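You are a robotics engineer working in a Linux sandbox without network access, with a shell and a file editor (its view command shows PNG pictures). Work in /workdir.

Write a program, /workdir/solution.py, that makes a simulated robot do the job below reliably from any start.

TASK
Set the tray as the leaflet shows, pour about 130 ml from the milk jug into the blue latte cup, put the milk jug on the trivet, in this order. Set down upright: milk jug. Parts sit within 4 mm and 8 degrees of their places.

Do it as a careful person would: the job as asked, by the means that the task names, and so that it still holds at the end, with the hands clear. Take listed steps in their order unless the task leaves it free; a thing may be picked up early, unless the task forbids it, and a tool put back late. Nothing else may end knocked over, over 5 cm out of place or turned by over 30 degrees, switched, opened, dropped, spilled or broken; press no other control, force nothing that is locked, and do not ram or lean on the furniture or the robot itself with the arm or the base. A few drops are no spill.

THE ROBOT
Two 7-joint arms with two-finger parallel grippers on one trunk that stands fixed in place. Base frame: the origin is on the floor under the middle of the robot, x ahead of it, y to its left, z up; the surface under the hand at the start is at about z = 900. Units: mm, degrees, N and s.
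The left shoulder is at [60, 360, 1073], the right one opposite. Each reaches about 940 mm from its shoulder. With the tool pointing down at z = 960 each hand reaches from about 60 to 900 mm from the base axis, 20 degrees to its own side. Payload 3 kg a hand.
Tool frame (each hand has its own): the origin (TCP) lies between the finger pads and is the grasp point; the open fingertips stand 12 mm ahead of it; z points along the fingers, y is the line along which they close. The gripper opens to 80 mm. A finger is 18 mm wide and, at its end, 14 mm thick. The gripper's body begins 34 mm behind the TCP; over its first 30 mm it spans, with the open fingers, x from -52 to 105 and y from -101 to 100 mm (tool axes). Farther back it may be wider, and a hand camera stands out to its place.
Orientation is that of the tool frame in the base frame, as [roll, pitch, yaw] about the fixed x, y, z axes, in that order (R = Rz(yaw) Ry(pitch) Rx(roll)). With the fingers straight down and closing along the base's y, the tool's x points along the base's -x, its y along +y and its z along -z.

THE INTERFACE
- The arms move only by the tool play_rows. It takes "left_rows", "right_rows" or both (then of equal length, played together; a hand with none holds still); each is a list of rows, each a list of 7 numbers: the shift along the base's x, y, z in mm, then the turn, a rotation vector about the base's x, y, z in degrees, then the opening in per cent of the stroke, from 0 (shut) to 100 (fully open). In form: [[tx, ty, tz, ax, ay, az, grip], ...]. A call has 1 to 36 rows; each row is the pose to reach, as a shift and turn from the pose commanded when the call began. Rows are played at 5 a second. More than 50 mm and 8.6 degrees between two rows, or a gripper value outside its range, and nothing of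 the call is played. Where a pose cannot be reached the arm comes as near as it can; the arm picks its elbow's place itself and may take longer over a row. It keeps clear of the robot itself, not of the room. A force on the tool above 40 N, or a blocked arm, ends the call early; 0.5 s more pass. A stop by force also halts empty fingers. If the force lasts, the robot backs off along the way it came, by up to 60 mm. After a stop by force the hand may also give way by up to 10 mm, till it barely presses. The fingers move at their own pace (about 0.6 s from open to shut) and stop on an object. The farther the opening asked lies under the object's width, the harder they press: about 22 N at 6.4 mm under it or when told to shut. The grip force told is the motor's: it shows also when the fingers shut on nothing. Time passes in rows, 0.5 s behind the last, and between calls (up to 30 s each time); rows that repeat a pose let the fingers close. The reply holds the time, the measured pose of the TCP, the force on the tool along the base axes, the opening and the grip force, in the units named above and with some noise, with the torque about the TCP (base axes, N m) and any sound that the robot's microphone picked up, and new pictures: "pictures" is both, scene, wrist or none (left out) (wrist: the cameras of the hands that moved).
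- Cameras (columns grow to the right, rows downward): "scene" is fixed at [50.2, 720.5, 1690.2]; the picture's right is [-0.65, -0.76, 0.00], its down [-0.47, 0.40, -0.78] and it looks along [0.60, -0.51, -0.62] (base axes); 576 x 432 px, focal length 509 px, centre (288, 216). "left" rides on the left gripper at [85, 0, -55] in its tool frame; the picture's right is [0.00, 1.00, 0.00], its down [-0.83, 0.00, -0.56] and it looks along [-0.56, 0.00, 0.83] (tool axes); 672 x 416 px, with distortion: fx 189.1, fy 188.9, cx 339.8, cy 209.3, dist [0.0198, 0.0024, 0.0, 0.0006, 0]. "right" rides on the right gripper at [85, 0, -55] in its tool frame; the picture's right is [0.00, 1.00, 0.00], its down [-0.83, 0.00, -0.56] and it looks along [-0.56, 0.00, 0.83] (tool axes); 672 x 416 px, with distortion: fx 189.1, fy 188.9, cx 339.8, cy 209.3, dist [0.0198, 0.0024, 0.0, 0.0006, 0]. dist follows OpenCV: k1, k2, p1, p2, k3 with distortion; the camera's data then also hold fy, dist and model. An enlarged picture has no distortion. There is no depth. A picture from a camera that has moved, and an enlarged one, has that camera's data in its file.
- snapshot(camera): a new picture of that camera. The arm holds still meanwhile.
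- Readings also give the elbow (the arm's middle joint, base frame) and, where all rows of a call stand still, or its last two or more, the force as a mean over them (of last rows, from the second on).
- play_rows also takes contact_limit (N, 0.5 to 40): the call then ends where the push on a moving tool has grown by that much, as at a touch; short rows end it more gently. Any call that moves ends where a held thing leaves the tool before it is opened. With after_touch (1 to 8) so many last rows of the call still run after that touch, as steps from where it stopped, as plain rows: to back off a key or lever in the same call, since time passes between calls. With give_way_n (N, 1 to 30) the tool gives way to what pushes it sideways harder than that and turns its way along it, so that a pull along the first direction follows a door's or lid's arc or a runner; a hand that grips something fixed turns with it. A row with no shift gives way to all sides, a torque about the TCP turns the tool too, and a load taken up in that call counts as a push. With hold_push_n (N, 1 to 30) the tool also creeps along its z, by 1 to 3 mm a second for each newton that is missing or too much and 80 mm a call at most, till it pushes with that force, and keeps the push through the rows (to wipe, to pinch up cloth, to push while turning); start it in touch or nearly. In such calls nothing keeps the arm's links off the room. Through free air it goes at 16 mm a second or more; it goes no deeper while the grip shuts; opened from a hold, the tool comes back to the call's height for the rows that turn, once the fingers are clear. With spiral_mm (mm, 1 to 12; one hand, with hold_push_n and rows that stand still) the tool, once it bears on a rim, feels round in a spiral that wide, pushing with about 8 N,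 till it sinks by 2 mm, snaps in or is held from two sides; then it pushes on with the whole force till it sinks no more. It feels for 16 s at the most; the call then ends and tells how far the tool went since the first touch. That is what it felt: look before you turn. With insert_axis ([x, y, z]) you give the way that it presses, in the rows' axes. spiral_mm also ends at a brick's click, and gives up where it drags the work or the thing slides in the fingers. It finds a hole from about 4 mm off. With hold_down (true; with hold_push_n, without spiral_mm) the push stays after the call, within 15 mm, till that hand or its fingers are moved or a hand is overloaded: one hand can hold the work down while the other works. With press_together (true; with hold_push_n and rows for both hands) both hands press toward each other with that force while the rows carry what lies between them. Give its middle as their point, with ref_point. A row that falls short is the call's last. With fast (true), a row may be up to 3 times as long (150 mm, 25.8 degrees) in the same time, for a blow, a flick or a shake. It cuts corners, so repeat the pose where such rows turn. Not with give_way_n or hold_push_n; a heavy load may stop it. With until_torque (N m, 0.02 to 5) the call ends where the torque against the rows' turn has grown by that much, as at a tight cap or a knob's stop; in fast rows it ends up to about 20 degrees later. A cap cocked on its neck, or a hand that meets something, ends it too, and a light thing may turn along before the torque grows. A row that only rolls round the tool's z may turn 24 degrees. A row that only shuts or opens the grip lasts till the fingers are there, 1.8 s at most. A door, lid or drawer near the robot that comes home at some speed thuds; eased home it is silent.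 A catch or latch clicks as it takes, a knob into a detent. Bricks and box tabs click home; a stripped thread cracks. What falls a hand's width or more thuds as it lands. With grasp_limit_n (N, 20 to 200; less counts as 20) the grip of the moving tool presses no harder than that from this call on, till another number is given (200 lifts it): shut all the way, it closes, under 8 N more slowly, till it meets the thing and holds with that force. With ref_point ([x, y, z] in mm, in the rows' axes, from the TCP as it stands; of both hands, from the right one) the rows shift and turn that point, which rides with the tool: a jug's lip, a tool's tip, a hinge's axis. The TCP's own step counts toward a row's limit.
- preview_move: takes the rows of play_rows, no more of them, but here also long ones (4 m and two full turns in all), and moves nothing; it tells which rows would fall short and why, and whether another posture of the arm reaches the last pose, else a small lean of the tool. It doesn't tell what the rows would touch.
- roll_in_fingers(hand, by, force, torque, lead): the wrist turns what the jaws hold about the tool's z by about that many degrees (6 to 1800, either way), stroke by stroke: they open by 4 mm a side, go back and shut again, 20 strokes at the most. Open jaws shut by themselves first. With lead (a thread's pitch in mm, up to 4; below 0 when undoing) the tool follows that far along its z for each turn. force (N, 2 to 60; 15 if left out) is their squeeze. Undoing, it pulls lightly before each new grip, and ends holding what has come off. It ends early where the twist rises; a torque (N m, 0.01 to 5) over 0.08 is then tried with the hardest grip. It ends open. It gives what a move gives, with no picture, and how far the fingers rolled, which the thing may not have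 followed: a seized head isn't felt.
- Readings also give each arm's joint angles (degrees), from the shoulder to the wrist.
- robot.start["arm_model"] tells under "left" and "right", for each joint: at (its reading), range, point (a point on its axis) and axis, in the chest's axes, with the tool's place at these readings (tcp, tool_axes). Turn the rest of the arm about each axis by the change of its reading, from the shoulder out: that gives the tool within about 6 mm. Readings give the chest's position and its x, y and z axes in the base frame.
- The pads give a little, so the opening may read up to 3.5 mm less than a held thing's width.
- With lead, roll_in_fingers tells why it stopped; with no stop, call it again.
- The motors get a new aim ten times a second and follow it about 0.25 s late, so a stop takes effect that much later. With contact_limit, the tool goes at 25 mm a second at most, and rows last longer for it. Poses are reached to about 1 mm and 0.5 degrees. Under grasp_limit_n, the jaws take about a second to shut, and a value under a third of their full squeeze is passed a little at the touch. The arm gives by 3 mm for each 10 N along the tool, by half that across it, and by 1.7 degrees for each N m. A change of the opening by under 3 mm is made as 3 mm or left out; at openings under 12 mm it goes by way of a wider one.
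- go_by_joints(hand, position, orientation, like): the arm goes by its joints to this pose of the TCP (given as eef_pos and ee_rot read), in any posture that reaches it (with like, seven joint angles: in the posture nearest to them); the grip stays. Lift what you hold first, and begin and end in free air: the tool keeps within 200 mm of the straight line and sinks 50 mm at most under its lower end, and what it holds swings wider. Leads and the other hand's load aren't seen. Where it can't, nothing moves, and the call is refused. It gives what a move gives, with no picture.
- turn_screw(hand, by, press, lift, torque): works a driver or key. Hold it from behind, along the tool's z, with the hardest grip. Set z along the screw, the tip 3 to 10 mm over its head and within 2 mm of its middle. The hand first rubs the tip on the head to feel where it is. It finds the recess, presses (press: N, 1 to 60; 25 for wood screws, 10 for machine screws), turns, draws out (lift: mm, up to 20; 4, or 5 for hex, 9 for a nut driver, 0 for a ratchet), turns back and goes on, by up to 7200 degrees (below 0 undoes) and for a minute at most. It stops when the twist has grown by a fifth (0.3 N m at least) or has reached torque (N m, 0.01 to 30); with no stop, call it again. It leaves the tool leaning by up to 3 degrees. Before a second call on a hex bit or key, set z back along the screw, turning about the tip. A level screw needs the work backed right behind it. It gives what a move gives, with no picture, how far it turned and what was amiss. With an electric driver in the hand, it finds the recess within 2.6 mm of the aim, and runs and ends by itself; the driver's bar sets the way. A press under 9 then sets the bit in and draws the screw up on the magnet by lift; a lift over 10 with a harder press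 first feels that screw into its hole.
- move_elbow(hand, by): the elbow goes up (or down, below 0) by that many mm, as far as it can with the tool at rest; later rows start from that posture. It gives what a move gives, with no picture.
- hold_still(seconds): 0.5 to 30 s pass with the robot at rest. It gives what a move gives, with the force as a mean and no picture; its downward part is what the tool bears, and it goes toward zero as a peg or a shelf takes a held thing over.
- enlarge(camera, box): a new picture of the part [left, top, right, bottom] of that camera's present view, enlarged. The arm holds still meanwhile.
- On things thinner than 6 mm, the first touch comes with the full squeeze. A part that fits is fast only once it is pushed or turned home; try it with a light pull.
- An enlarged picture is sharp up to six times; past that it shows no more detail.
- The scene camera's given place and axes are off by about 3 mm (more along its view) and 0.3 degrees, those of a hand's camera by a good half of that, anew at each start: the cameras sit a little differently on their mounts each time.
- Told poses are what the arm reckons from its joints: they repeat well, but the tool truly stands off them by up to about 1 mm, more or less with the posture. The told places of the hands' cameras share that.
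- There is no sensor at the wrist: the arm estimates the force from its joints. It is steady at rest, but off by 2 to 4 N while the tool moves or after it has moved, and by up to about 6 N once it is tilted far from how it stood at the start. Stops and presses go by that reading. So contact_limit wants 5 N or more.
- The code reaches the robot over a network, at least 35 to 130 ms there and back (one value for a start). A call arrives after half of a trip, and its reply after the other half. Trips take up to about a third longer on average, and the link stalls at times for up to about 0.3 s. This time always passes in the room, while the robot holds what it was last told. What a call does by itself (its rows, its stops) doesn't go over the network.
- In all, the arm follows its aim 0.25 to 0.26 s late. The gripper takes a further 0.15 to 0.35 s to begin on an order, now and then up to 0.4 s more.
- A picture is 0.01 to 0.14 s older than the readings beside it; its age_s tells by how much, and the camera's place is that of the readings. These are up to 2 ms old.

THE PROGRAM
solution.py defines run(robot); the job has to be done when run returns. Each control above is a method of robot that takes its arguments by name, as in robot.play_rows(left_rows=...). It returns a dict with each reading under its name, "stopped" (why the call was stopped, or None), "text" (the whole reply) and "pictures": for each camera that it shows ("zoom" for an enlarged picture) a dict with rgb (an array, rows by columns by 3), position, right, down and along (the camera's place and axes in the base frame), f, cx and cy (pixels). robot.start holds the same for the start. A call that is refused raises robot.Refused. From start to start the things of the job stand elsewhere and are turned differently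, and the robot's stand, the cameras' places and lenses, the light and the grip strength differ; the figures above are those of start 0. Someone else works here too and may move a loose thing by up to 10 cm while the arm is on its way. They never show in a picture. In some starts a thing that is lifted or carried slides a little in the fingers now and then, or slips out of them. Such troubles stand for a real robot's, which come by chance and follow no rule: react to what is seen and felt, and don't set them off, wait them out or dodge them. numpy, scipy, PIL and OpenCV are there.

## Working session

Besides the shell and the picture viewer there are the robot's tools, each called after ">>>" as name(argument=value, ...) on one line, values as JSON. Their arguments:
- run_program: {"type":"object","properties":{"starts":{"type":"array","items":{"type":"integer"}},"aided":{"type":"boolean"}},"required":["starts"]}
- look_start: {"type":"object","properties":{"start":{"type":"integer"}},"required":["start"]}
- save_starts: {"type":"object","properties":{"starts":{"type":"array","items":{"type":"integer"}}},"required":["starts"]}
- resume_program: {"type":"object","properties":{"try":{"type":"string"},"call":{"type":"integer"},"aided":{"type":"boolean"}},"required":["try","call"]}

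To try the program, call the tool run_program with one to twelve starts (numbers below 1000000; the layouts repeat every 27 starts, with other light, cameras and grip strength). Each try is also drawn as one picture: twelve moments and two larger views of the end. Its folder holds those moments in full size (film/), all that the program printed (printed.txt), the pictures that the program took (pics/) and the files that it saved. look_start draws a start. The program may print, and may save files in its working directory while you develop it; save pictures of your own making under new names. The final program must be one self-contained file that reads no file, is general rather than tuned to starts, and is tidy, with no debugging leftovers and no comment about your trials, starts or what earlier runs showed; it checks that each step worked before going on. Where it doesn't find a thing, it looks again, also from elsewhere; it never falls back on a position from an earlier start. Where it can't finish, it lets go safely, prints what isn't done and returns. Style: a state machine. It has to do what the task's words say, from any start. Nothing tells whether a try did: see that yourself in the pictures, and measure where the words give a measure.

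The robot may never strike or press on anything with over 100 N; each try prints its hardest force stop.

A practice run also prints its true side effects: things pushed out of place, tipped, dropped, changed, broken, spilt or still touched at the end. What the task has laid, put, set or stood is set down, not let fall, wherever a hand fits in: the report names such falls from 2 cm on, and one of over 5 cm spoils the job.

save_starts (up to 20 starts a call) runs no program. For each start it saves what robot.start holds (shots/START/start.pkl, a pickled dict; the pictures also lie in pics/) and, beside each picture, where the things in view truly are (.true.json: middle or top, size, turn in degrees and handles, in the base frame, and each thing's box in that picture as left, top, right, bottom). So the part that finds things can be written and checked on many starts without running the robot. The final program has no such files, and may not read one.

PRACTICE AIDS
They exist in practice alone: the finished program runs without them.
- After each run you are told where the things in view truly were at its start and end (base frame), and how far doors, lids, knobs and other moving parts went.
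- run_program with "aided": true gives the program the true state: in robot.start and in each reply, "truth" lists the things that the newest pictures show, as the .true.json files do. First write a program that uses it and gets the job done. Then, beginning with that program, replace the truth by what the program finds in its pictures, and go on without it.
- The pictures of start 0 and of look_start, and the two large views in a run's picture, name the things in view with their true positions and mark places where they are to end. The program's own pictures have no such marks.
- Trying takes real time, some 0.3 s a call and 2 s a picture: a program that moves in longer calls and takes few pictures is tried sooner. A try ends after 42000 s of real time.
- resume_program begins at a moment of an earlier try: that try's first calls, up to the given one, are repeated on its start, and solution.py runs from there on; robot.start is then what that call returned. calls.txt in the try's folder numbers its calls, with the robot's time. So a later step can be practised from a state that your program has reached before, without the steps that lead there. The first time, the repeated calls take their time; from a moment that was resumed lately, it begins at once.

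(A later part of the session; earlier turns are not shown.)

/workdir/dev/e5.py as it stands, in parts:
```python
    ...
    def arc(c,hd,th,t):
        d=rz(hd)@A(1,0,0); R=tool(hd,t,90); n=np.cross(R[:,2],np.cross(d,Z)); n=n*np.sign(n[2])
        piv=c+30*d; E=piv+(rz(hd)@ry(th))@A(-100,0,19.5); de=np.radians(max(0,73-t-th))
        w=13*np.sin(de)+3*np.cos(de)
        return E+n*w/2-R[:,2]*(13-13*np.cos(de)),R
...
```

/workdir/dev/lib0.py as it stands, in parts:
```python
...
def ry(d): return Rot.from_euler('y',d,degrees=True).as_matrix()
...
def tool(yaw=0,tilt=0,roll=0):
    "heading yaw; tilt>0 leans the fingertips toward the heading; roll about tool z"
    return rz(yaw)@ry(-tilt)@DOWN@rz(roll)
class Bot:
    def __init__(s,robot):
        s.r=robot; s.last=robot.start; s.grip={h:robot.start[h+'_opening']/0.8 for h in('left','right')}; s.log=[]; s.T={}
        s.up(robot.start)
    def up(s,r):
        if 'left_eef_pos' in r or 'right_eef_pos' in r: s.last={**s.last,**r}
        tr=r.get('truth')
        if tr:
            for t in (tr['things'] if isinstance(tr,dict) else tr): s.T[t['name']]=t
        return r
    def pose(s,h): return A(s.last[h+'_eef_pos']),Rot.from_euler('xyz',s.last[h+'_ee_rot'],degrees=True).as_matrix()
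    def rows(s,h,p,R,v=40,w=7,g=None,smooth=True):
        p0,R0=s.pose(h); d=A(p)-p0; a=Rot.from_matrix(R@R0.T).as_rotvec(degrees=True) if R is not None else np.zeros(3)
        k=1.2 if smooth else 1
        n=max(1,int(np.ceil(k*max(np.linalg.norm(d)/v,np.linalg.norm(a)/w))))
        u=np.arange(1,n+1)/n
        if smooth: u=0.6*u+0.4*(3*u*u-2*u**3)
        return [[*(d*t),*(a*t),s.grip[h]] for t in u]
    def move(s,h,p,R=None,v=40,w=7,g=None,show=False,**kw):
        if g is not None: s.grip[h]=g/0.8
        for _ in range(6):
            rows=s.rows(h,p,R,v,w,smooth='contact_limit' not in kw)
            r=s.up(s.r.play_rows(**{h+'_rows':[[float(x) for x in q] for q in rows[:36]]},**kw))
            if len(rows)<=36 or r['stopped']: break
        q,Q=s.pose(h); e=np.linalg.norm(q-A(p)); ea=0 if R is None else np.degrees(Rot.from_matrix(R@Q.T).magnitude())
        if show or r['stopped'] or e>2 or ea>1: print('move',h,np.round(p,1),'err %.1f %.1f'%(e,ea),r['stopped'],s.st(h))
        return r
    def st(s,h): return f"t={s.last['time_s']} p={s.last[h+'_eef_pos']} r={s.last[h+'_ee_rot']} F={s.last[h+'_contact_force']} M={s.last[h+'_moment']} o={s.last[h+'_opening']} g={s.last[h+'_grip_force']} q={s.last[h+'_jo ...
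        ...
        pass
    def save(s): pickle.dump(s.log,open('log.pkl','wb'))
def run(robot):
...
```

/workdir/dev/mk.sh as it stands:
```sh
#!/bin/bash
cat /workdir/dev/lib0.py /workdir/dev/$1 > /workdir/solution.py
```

```bash
cd /workdir; sed -e 's/ M=\[[^]]*\]//' -e 's/ r=\[[^]]*\]//' -e 's/ q=\[[^]]*\]//' runs/009_start0/printed.txt | cut -c1-190 | head -75
```

```text
  exact 1 [-0.5 -0.3 -0.2]
move right [ 673.7 -275.7  935.7] err 0.8 0.3 None t=8.4 p=[674.2, -275.2, 935.5] F=[-1.4, -0.5, 1.1] o=20.1 g=0.0
t=10.3 p=[674.0, -275.6, 936.4] F=[-0.7, -0.4, 3.4] o=9.7 g=22.3
latte saucer [710.0, -212.0, 963.0] yaw 83.0 tilt 27 z [912.0, 1014.0]{} t=14.8 p=[680.2, -264.0, 1006.0] F=[-0.3, -0.2, 0.8] o=1.3 g=22.5
  exact 1 [ 0.  -0.4 -0.2]
latte saucer [605.0, 153.0, 938.0] yaw 46.0 tilt 25 z [891.0, 985.0]{}
move right [545.3 127.3 961.9] err 3.6 0.6 None t=23.9 p=[543.8, 127.0, 965.2] F=[-5.7, -1.7, 6.1] o=1.5 g=21.9
latte saucer [603.0, 154.0, 930.0] yaw 46.0 tilt 19 z [891.0, 970.0]{} t=23.9 p=[543.8, 127.0, 965.2] F=[-5.7, -1.7, 6.1] o=1.5 g=21.9
latte saucer [603.0, 154.0, 927.0] yaw 45.0 tilt 11 z [900.0, 954.0]{} t=25.4 p=[541.3, 126.1, 953.4] F=[-7.6, -2.9, 6.8] o=4.0 g=22.0
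move right [539.2 124.4 944.9] err 1.8 2.5 None t=27.0 p=[540.2, 123.6, 943.7] F=[-3.5, -0.7, 4.2] o=5.9 g=22.3
latte saucer [603.0, 153.0, 924.0] yaw 46.0 tilt 4 z [906.0, 941.0]{} t=27.0 p=[540.2, 123.6, 943.7] F=[-3.5, -0.7, 4.2] o=5.9 g=22.3
latte saucer [602.0, 153.0, 921.0] yaw 46.0 tilt 0 z [911.0, 932.0]{}
move right [519.7 114.1 976.5] err 2.2 0.5 None t=33.0 p=[520.0, 112.7, 974.9] F=[-1.3, 0.0, 0.0] o=23.8 g=0.1
latte saucer [602.0, 153.0, 921.0] yaw 46.0 tilt 0 z [911.0, 932.0]{} serving board [596.0, 75.0, 908.0] yaw -93.0 tilt 0 z [900.0, 916.0]{} want [598.08220459 151.89310371 912.        ]
move right [ 480.2   43.6 1063.5] err 59.9 0.5 None t=36.0 p=[499.4, 77.7, 1018.1] F=[-0.7, 0.2, 0.8] o=23.8 g=0.0
move right [ 560 -150 1080] err 229.8 69.1 None t=36.9 p=[502.4, 64.1, 1019.4] F=[-0.9, 0.3, -0.4] o=23.8 g=0.0
move right [ 632. -361. 1005.] err 386.9 60.2 None t=38.6 p=[518.2, 8.6, 1016.2] F=[-0.3, -0.4, 0.9] o=73.7 g=0.1
move right [ 632. -361.  955.] err 358.1 55.8 None t=39.6 p=[526.9, -22.9, 1008.8] F=[-0.6, 1.3, 1.4] o=73.7 g=0.1
move right [ 632. -361.  955.] err 344.0 54.0 None t=40.3 p=[530.3, -36.3, 1005.8] F=[0.1, -0.2, 0.7] o=73.7 g=0.0
move right [ 632. -361.  955.] err 331.1 52.0 None t=41.1 p=[533.6, -48.4, 1002.4] F=[-0.4, -1.5, 0.9] o=73.7 g=0.0
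  exact 1 [-98.4 312.6  47.4]
move right [ 632. -361.  935.] err 331.3 51.6 None t=41.8 p=[534.4, -51.6, 1002.3] F=[-0.7, -0.4, -0.7] o=73.7 g=0.1
biscuit dish t=43.8 p=[534.4, -51.5, 1002.2] F=[-1.4, -0.7, -0.5] o=0.0 g=17.3
move right [ 632. -361. 1005.] err 321.7 51.1 None t=44.5 p=[534.6, -54.4, 1002.3] F=[-0.2, -0.5, 0.6] o=0.0 g=17.4
biscuit dish [628.0, -355.0, 921.0] yaw 81.0 tilt 0 z [910.0, 932.0]{} [ 535.  -54. 1002.]
move right [ 627.4   25.3 1007. ] err 122.0 50.9 None t=45.4 p=[535.1, -54.2, 1001.8] F=[-0.2, -0.6, 0.4] o=0.0 g=16.5
move right [627.4  25.3 955. ] err 130.2 50.4 None t=46.1 p=[535.8, -53.7, 1003.0] F=[-0.1, -0.6, 0.7] o=0.0 g=17.3
move right [627.4  25.3 955. ] err 129.1 50.0 None t=46.9 p=[536.3, -52.5, 1003.0] F=[-0.7, -1.2, 0.7] o=0.0 g=17.8
move right [627.4  25.3 955. ] err 127.9 49.3 None t=47.8 p=[537.6, -52.0, 1003.0] F=[-0.2, -0.7, 1.0] o=0.0 g=17.2
  exact 1 [-89.8 -77.3  48. ]
move right [627.4  25.3 937. ] err 135.2 48.8 None t=48.6 p=[537.5, -51.0, 1003.2] F=[-0.4, -0.6, 1.4] o=0.0 g=17.4
biscuit dish [628.0, -355.0, 921.0] yaw 81.0 tilt 0 z [910.0, 932.0]{}
move right [ 627.4   25.3 1007. ] err 117.7 48.4 None t=51.2 p=[537.9, -51.1, 1004.2] F=[-0.4, -1.1, 0.7] o=69.9 g=0.1
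biscuit dish [628.0, -355.0, 921.0] yaw 81.0 tilt 0 z [910.0, 932.0]{} want [627.4  25.3 937. ]
move right [ 615. -463.  994.] err 412.3 129.6 None t=52.5 p=[539.2, -57.8, 1003.9] F=[-1.9, -0.2, 0.2] o=50.0 g=0.0
move right [ 615. -463.  944.] err 396.8 123.6 None t=53.5 p=[542.1, -77.3, 1001.9] F=[-0.6, -0.1, 0.4] o=50.0 g=0.0
move right [ 615. -463.  944.] err 386.0 120.0 None t=54.4 p=[543.2, -88.0, 1000.8] F=[-0.6, 0.2, 0.5] o=50.0 g=0.1
move right [ 615. -463.  944.] err 372.9 116.3 None t=55.4 p=[544.8, -101.2, 1000.9] F=[-2.2, 0.1, 0.7] o=50.0 g=0.1
  exact 1 [-70.2 361.8  56.9]
move right [ 615. -463.  924.] err 365.8 113.3 None t=56.4 p=[546.1, -111.9, 1000.3] F=[-0.8, -0.8, 0.8] o=50.0 g=0.0
almond biscuit t=58.3 p=[546.1, -111.9, 1000.3] F=[-0.7, -0.9, 0.9] o=0.0 g=16.1
move right [ 615. -463.  994.] err 356.0 112.9 None t=59.1 p=[546.3, -113.7, 1000.4] F=[-1.1, -0.8, -0.1] o=0.0 g=16.6
almond biscuit [616.0, -464.0, 916.0] yaw -101.0 tilt 38 z [897.0, 935.0]{} [ 546. -114. 1000.]
move right [ 627.4   25.3 1018. ] err 161.8 34.4 None t=59.9 p=[546.2, -113.5, 1000.3] F=[-0.9, -0.5, 0.0] o=0.0 g=16.0
move right [627.4  25.3 966. ] err 162.5 34.1 None t=60.7 p=[547.1, -111.6, 1000.7] F=[-0.8, -1.2, -0.3] o=0.0 g=16.1
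move right [627.4  25.3 966. ] err 160.6 34.0 None t=61.4 p=[547.4, -109.4, 1001.4] F=[-1.5, -0.2, 0.4] o=0.0 g=16.2
move right [627.4  25.3 966. ] err 160.7 34.0 None t=62.2 p=[547.4, -109.5, 1001.4] F=[-1.8, -0.3, 0.2] o=0.0 g=16.4
  exact 1 [ -80.  -134.8   35.4]
move right [627.4  25.3 948. ] err 163.7 33.7 None t=63.0 p=[548.0, -107.5, 1001.5] F=[-0.6, -0.8, 0.3] o=0.0 g=16.2
almond biscuit [616.0, -464.0, 916.0] yaw -101.0 tilt 38 z [897.0, 935.0]{}
move right [ 627.4   25.3 1018. ] err 154.9 33.7 None t=65.6 p=[548.5, -107.0, 1001.4] F=[-1.2, -1.2, 0.7] o=42.0 g=0.1
almond biscuit [616.0, -464.0, 916.0] yaw -101.0 tilt 38 z [897.0, 935.0]{} want [627.4  25.3 948. ]
move right [ 577. -161. 1002.] err 60.8 48.2 None t=66.9 p=[548.3, -107.4, 1002.7] F=[-0.7, -1.2, 0.6] o=63.8 g=0.1
move right [ 577. -161.  952.] err 77.6 47.5 None t=67.7 p=[548.2, -108.9, 1001.8] F=[-0.3, -0.3, 1.1] o=63.8 g=0.1
move right [ 577. -161.  952.] err 76.6 47.1 None t=68.5 p=[548.3, -110.7, 1002.1] F=[-1.0, 0.0, 0.9] o=63.8 g=0.0
move right [ 577. -161.  952.] err 75.1 46.0 None t=69.2 p=[548.4, -111.7, 1000.9] F=[-1.9, 0.3, 0.6] o=63.8 g=0.0
  exact 1 [-28.6  49.3  48.9]
move right [ 577. -161.  932.] err 87.7 45.2 None t=70.0 p=[547.8, -114.0, 1000.0] F=[-1.0, 0.7, 0.9] o=63.8 g=0.1
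sugar dish t=71.9 p=[547.9, -114.1, 1000.1] F=[-0.6, 0.8, 0.9] o=0.0 g=13.0
move right [ 577. -161. 1002.] err 54.5 44.9 None t=72.7 p=[548.5, -114.6, 1001.0] F=[-1.4, 1.1, 0.2] o=0.0 g=12.9
sugar dish [577.0, -161.0, 919.0] yaw -8.0 tilt 0 z [910.0, 929.0]{} [ 548. -115. 1001.]
move right [ 623.6  -48.6 1004. ] err 100.0 44.4 None t=73.5 p=[548.3, -114.4, 1002.1] F=[-1.0, 0.5, 0.0] o=0.0 g=12.9
move right [623.6 -48.6 952. ] err 110.4 43.7 None t=74.3 p=[549.8, -113.6, 1002.3] F=[-1.0, 0.2, 0.1] o=0.0 g=12.5
move right [623.6 -48.6 952. ] err 109.5 43.4 None t=75.0 p=[550.3, -112.7, 1002.1] F=[-1.3, -0.7, 0.6] o=0.0 g=12.4
move right [623.6 -48.6 952. ] err 109.1 42.9 None t=75.8 p=[550.5, -113.0, 1001.1] F=[-0.5, -0.8, 0.7] o=0.0 g=12.7
  exact 1 [-73.1 -64.4  49.1]
move right [623.6 -48.6 934. ] err 117.3 42.5 None t=76.6 p=[550.7, -111.4, 1001.1] F=[-1.1, -0.7, 1.2] o=0.0 g=12.3
sugar dish [577.0, -161.0, 919.0] yaw -8.0 tilt 0 z [910.0, 929.0]{}
move right [ 623.6  -48.6 1004. ] err 95.0 42.2 None t=79.2 p=[551.5, -110.5, 1001.1] F=[-1.7, -0.5, 1.1] o=57.8 g=0.1
sugar dish [577.0, -161.0, 919.0] yaw -8.0 tilt 0 z [910.0, 929.0]{} want [623.6 -48.6 934. ]
move right [ 725. -440. 1003.] err 369.5 70.8 None t=80.5 p=[552.4, -113.3, 1001.3] F=[-0.8, -0.1, 1.0] o=33.6 g=0.2
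move right [ 725. -440.  953.] err 370.4 70.7 None t=81.3 p=[553.3, -115.4, 1001.4] F=[-0.2, 0.2, 1.0] o=33.6 g=0.0
move right [ 725. -440.  953.] err 368.2 70.2 None t=82.0 p=[554.2, -117.2, 1000.2] F=[-0.8, 0.5, 0.9] o=33.6 g=0.2
move right [ 725. -440.  953.] err 365.7 69.5 None t=82.8 p=[555.0, -119.5, 999.1] F=[-0.5, 0.4, 1.2] o=33.6 g=0.1
  exact 1 [-170.   320.5   46.1]
```

```bash
cd /workdir; grep -o 't=[0-9.]* p=.*' runs/009_start0/printed.txt | sed -e 's/ M=\[[^]]*\]//' -e 's/ F=\[[^]]*\]//' | sed -n '3,14p;40p'; grep -n -A12 '^latte spoon.*want' runs/009_start0/printed.txt | sed -e 's/ M=\[[^]]*\]//' | cut -c1-230
```

```text
t=14.8 p=[680.2, -264.0, 1006.0] r=[134.3, -0.1, 149.9] o=1.3 g=22.5 q=[-5.1, 11.4, 8.6, 121.0, 65.4, 39.3, -16.9]
t=23.9 p=[543.8, 127.0, 965.2] r=[133.6, -0.4, 115.3] o=1.5 g=21.9 q=[71.2, 35.3, -18.1, 92.8, 133.2, -19.1, -15.0]
t=23.9 p=[543.8, 127.0, 965.2] r=[133.6, -0.4, 115.3] o=1.5 g=21.9 q=[71.2, 35.3, -18.1, 92.8, 133.2, -19.1, -15.0]
t=25.4 p=[541.3, 126.1, 953.4] r=[140.0, 0.1, 114.9] o=4.0 g=22.0 q=[56.2, 37.3, -1.2, 85.3, 137.9, -28.2, -26.9]
t=27.0 p=[540.2, 123.6, 943.7] r=[145.5, -0.1, 114.9] o=5.9 g=22.3 q=[58.1, 41.2, -9.5, 76.8, 163.2, -32.5, -50.4]
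t=27.0 p=[540.2, 123.6, 943.7] r=[145.5, -0.1, 114.9] o=5.9 g=22.3 q=[58.1, 41.2, -9.5, 76.8, 163.2, -32.5, -50.4]
t=33.0 p=[520.0, 112.7, 974.9] r=[145.7, -0.4, 115.0] o=23.8 g=0.1 q=[59.4, 34.9, -9.4, 82.7, 162.0, -33.2, -49.2]
t=36.0 p=[499.4, 77.7, 1018.1] r=[145.2, -0.2, 115.1] o=23.8 g=0.0 q=[63.1, 24.8, -13.9, 92.7, 163.1, -32.7, -51.2]
t=36.9 p=[502.4, 64.1, 1019.4] r=[146.2, 0.4, 118.7] o=23.8 g=0.0 q=[57.8, 22.9, -9.8, 94.2, 164.8, -32.4, -58.4]
t=38.6 p=[518.2, 8.6, 1016.2] r=[149.7, 2.8, 126.6] o=73.7 g=0.1 q=[35.5, 19.3, 8.2, 99.0, 164.8, -32.7, -74.1]
t=39.6 p=[526.9, -22.9, 1008.8] r=[151.4, 3.8, 130.7] o=73.7 g=0.1 q=[22.7, 18.9, 18.3, 101.3, 164.8, -32.6, -82.4]
t=40.3 p=[530.3, -36.3, 1005.8] r=[151.9, 3.9, 132.6] o=73.7 g=0.0 q=[16.3, 19.0, 23.4, 102.3, 164.8, -32.5, -86.1]
t=68.5 p=[548.3, -110.7, 1002.1] r=[154.8, 12.1, 155.7] o=63.8 g=0.0 q=[-16.1, 21.2, 48.9, 106.7, 163.0, -32.6, -119.2]
106:latte spoon [553.0, -261.0, 923.0] yaw -90.0 tilt 0 z [919.0, 927.0]{} want [539.7  -5.2 930. ]
107-move right [ 560 -200 1100] err 126.4 35.4 None t=106.7 p=[549.8, -123.3, 1000.1] r=[159.9, 19.2, 174.0] F=[-1.6, -0.8, 0.6] o=18.1 g=0.1 q=[-19.6, 21.5, 51.0, 107.4, 163.3, -32.7, -140.0]
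108-t=115.1 p=[792.4, 164.1, 962.6] r=[-179.2, 22.4, 167.4] F=[1.8, -1.8, 2.4] o=6.1 g=22.1 q=[11.5, 33.8, 3.9, 94.0, -4.1, 29.9, 4.7]
109-blue latte cup [778.0, 135.0, 933.0] yaw 112.0 tilt 1 z [900.0, 966.0]{}
110-t=118.3 p=[742.9, 164.3, 1017.8] r=[180.0, 21.9, 166.7] F=[1.8, -0.6, -3.6] o=4.8 g=21.7 q=[12.4, 21.6, 4.0, 104.5, -4.5, 32.1, 5.9]
111-blue latte cup [729.0, 140.0, 983.0] yaw 111.0 tilt 10 z [937.0, 1029.0]{}
112-  exact 1 [ 0.3 -0.6 -0.3]
113-blue latte cup [607.0, 174.0, 975.0] yaw 88.0 tilt 10 z [929.0, 1021.0]{}
114-move left [628.4 191.9 976. ] err 15.0 0.4 stopped in row 7 (left hand): the force on the tool changed by as much as was asked; the commanded pose now lies on the row's line, as far along as the tool got t=124.2 p=[628.2, 192.
115-t=124.2 p=[628.2, 192.1, 991.0] r=[-179.7, 22.0, 143.8] F=[1.2, -1.4, -2.9] o=4.8 g=21.5 q=[2.2, 6.3, 14.1, 130.5, 15.8, 23.6, -33.7] [628.41345375 191.88772284 980.        ]
116-blue latte cup [609.0, 177.0, 953.0] yaw 88.0 tilt 2 z [917.0, 988.0]{} latte saucer [602.0, 153.0, 921.0] yaw 46.0 tilt 0 z [911.0, 932.0]{}
117-t=137.8 p=[717.7, -102.3, 1187.4] r=[179.9, -35.2, 62.1] F=[0.1, 0.6, 0.7] o=45.0 g=0.0 q=[21.5, 12.6, -5.2, 94.2, 33.0, 51.7, 118.8]
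118-move right [ 723.1  -91.8 1021. ] err 0.9 0.2 None t=139.5 p=[723.2, -90.9, 1021.3] r=[-180.0, -34.8, 62.1] F=[-1.1, 1.4, 1.5] o=45.0 g=0.1 q=[23.3, 22.3, -4.2, 103.2, 44.6, 35.8, 104.9]
```

```bash
cd /workdir
python3 - <<'E'
s=open('dev/lib0.py').read()
s=s.replace("""            r=s.up(s.r.play_rows(**{h+'_rows':[[float(x) for x in q] for q in rows[:36]]},**kw))
""","""            q0=s.last[h+'_joint angles']; t0=s.last['time_s']
            r=s.up(s.r.play_rows(**{h+'_rows':[[float(x) for x in q] for q in rows[:36]]},**kw))
            s.moves.append((h,q0,rows[:36],s.last[h+'_joint angles'],s.last['time_s']-t0))
""").replace("s.log=[];","s.log=[]; s.moves=[];").replace("def save(s): pickle.dump(s.log,open('log.pkl','wb'))","def save(s): pickle.dump(s.log,open('log.pkl','wb')); pickle.dump(s.moves,open('moves.pkl','wb'))")
s=s.replace("        return r\n    def st(","        if (e>12 or ea>6) and not r['stopped']: raise RuntimeError('fell short')\n        return r\n    def st(")
open('dev/lib0.py','w').write(s)
E
cat > dev/e6.py <<'E'
def main(b):
    b.move('left',(400,500,1300),tool(20))
    h='right'
    for p,R in [((700,-300,1050),tool(0)),((500,-100,1050),tool(0,0,60)),((600,100,1120),tool(40,20,0)),((450,-450,1030),tool(0,0,-80)),((650,-250,1050),tool(70,35,90)),((560,-100,1150),tool(20,5,90)),((560,120,1150),tool(-10,25,90)),((560,-150,1150),tool(20,0,90)),((560,-350,1150),tool(0,0,0)),((700,-200,1150),tool(20,0,120)),((700,-200,1150),tool(40,20,180)),((650,-150,1150),tool(80,60,180)),((650,-150,1150),tool(92,88,180)),((500,100,1150),tool(92,88,180)),((500,100,1150),ry(55)@tool(92,88,180))]:
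        b.move(h,p,R); print(b.last['time_s'],b.last[h+'_joint angles'],np.round(b.pose(h)[0]-p,1))
    r=b.r.move_elbow(hand=h,by=-60); b.up(r); print(b.last[h+'_joint angles'])
    b.move(h,(500,100,1150),tool(92,88,180)); print(b.last[h+'_joint angles'])
    for d in [(.5,0,0),(.5,0,0),(0,.5,0),(0,.5,0),(0,0,.5),(-.5,0,0),(0,0,0),(0,0,0),(0,0,0),(2,0,0),(-2,0,0)]:
        p=b.pose(h)[0]; b.up(b.r.play_rows(right_rows=[[*d,0,0,0,100]])); print(d,np.round(b.pose(h)[0]-p,1),b.last['time_s'])
E
dev/mk.sh e6.py
```

```text
(no output)
```

>>> run_program(starts=[0])

```text
start 0: the program ran to its end; ended at 61 s after 29 calls; force stops 0; side effects: none; picture: runs/010_start0/film.png
truly, at the start (base frame, mm): serving board middle [594.0, 74.0, 908.0], turned -93.0 degrees; latte saucer middle [707.0, -218.0, 920.0], turned 81.0 degrees; blue latte cup middle [776.0, 134.0, 932.0], turned 110.0 degrees; biscuit dish middle [632.0, -361.0, 921.0], turned 99.0 degrees; sugar dish middle [577.0, -161.0, 919.0], turned -8.0 degrees; almond biscuit middle [615.0, -464.0, 916.0], turned -100.0 degrees; sugar lump middle [725.0, -440.0, 918.0], turned -141.0 degrees; latte spoon middle [553.0, -261.0, 923.0], turned -90.0 degrees; milk jug middle [765.0, -13.0, 955.0], turned -118.0 degrees; trivet middle [898.0, -185.0, 904.0], turned -176.0 degrees; crockery board middle [635.0, -302.0, 909.0], turned -90.0 degrees; power button middle [902.0, 174.0, 1192.0], slid to -0.0 (shut 0.0, open 2.0); dose dial middle [893.0, 131.0, 1176.0], turned to 60.0 degrees (shut 0.0, open 60.0); grind button middle [896.0, 174.0, 1168.0], slid to -0.0 (shut 0.0, open 2.0)
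truly, at the end (base frame, mm): serving board middle [594.0, 74.0, 908.0], turned -93.0 degrees; latte saucer middle [707.0, -218.0, 920.0], turned 81.0 degrees; blue latte cup middle [776.0, 134.0, 932.0], turned 110.0 degrees; biscuit dish middle [632.0, -361.0, 921.0], turned 99.0 degrees; sugar dish middle [577.0, -161.0, 919.0], turned -8.0 degrees; almond biscuit middle [615.0, -464.0, 916.0], turned -100.0 degrees; sugar lump middle [725.0, -440.0, 918.0], turned -141.0 degrees; latte spoon middle [553.0, -261.0, 923.0], turned -90.0 degrees; milk jug middle [765.0, -13.0, 955.0], turned -118.0 degrees; trivet middle [898.0, -185.0, 904.0], turned -176.0 degrees; dose dial middle [893.0, 131.0, 1176.0], turned to 60.0 degrees (shut 0.0, open 60.0); program button middle [899.0, 86.0, 1180.0], slid to -0.0 (shut 0.0, open 2.0); one-cup button middle [899.0, 55.0, 1180.0], slid to -0.0 (shut 0.0, open 2.0); grind button middle [896.0, 174.0, 1168.0], slid to -0.0 (shut 0.0, open 2.0); two-cup button middle [899.0, 24.0, 1180.0], slid to -0.0 (shut 0.0, open 2.0); power button middle [902.0, 174.0, 1192.0], slid to -0.0 (shut 0.0, open 2.0)
truly, parts that move: power button slides from 0 (shut) to 2 (open) mm: -0 at the start, -0 to -0 on the way, -0 at the end; dose dial turns from 0 (shut) to 60 (open) degrees: 60 at the start, 60 to 60 on the way, 60 at the end; grind button slides from 0 (shut) to 2 (open) mm: -0 at the start, -0 to -0 on the way, -0 at the end; steam wand turns from 0 (shut) to 45 (open) degrees: -0 at the start, -0 to -0 on the way, -0 at the end; two-cup button slides from 0 (shut) to 2 (open) mm: -0 at the start, -0 to -0 on the way, -0 at the end; one-cup button slides from 0 (shut) to 2 (open) mm: -0 at the start, -0 to -0 on the way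, -0 at the end; top coffee cabinet drawer slides from 0 (shut) to 475 (open) mm: 0 at the start, 0 to 0 on the way, 0 at the end; program button slides from 0 (shut) to 2 (open) mm: -0 at the start, -0 to -0 on the way, -0 at the end
4.9 [4.6, 17.5, 0.9, 98.3, -0.3, 64.3, 5.6] [0.1 0.1 0.1]
7.7 [19.8, -5.0, 10.7, 127.7, 0.7, 57.1, 90.2] [-0.3 -0.1 -0.3]
11.8 [22.7, 17.7, 20.2, 95.0, -8.8, 49.0, 5.4] [ 0.3 -0.3 -0.1]
16.0 [-2.7, -23.2, -10.1, 148.8, -4.6, 54.3, -89.0] [-0.1  0.6  0.1]
20.2 [5.2, 5.3, -1.2, 120.2, 44.6, 48.7, -4.8] [ 0.3  0.1 -0.1]
22.8 [14.1, -2.8, 13.3, 111.2, -0.3, 66.5, 97.6] [-0.2 -0.5  0.7]
27.4 [-74.3, -70.9, 77.9, 87.0, 60.7, 79.4, 114.4] [ 0.8 -0.1 -1.2]
29.7 [-77.0, -50.2, 73.2, 107.2, 47.3, 91.4, 58.8] [-0.9  0.4  1.2]
32.7 [-74.7, -29.9, 63.9, 117.7, 27.2, 77.9, -20.2] [ 0.7 -0.1  0. ]
36.8 [-112.8, -49.7, 93.8, 78.7, 49.6, 94.7, 88.7] [-0.3  0.  -1.1]
39.0 [-99.7, -50.0, 84.1, 98.3, 67.3, 78.9, 118.1] [-0.5 -0.4  1. ]
41.5 [-98.3, -26.1, 93.2, 112.5, 88.1, 84.4, 68.3] [-0.1  0.1  0. ]
43.3 [-125.2, -29.0, 115.3, 109.9, 105.5, 110.2, 57.8] [0.8 0.  0.1]
45.7 [-82.5, -7.9, 113.9, 124.6, 112.8, 69.7, 50.2] [-0.7 -0.3 -0.7]
48.2 [-88.5, -8.8, 119.0, 124.5, 114.6, 73.5, 104.4] [0.1 0.1 0.6]
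[-68.3, -39.1, 89.8, 127.2, 132.9, 96.2, 117.0]
[-66.8, -44.6, 87.0, 127.6, 134.6, 97.2, 65.6]
(0.5, 0, 0) [ 0.4 -0.3 -0.1] 53.2
(0.5, 0, 0) [0.9 1.  0.1] 54.0
(0, 0.5, 0) [-0.1  0.   0. ] 54.7
(0, 0.5, 0) [-0.3  1.5 -0.1] 55.5
(0, 0, 0.5) [ 0.2 -0.7  0.1] 56.2
(-0.5, 0, 0) [0. 0. 0.] 57.0
(0, 0, 0) [0. 0. 0.] 57.7
(0, 0, 0) [0. 0. 0.] 58.5
(0, 0, 0) [0. 0. 0.] 59.3
(2, 0, 0) [ 1.3  0.2 -0.1] 60.0
(-2, 0, 0) [-1.3 -0.7  0.2] 60.8
```

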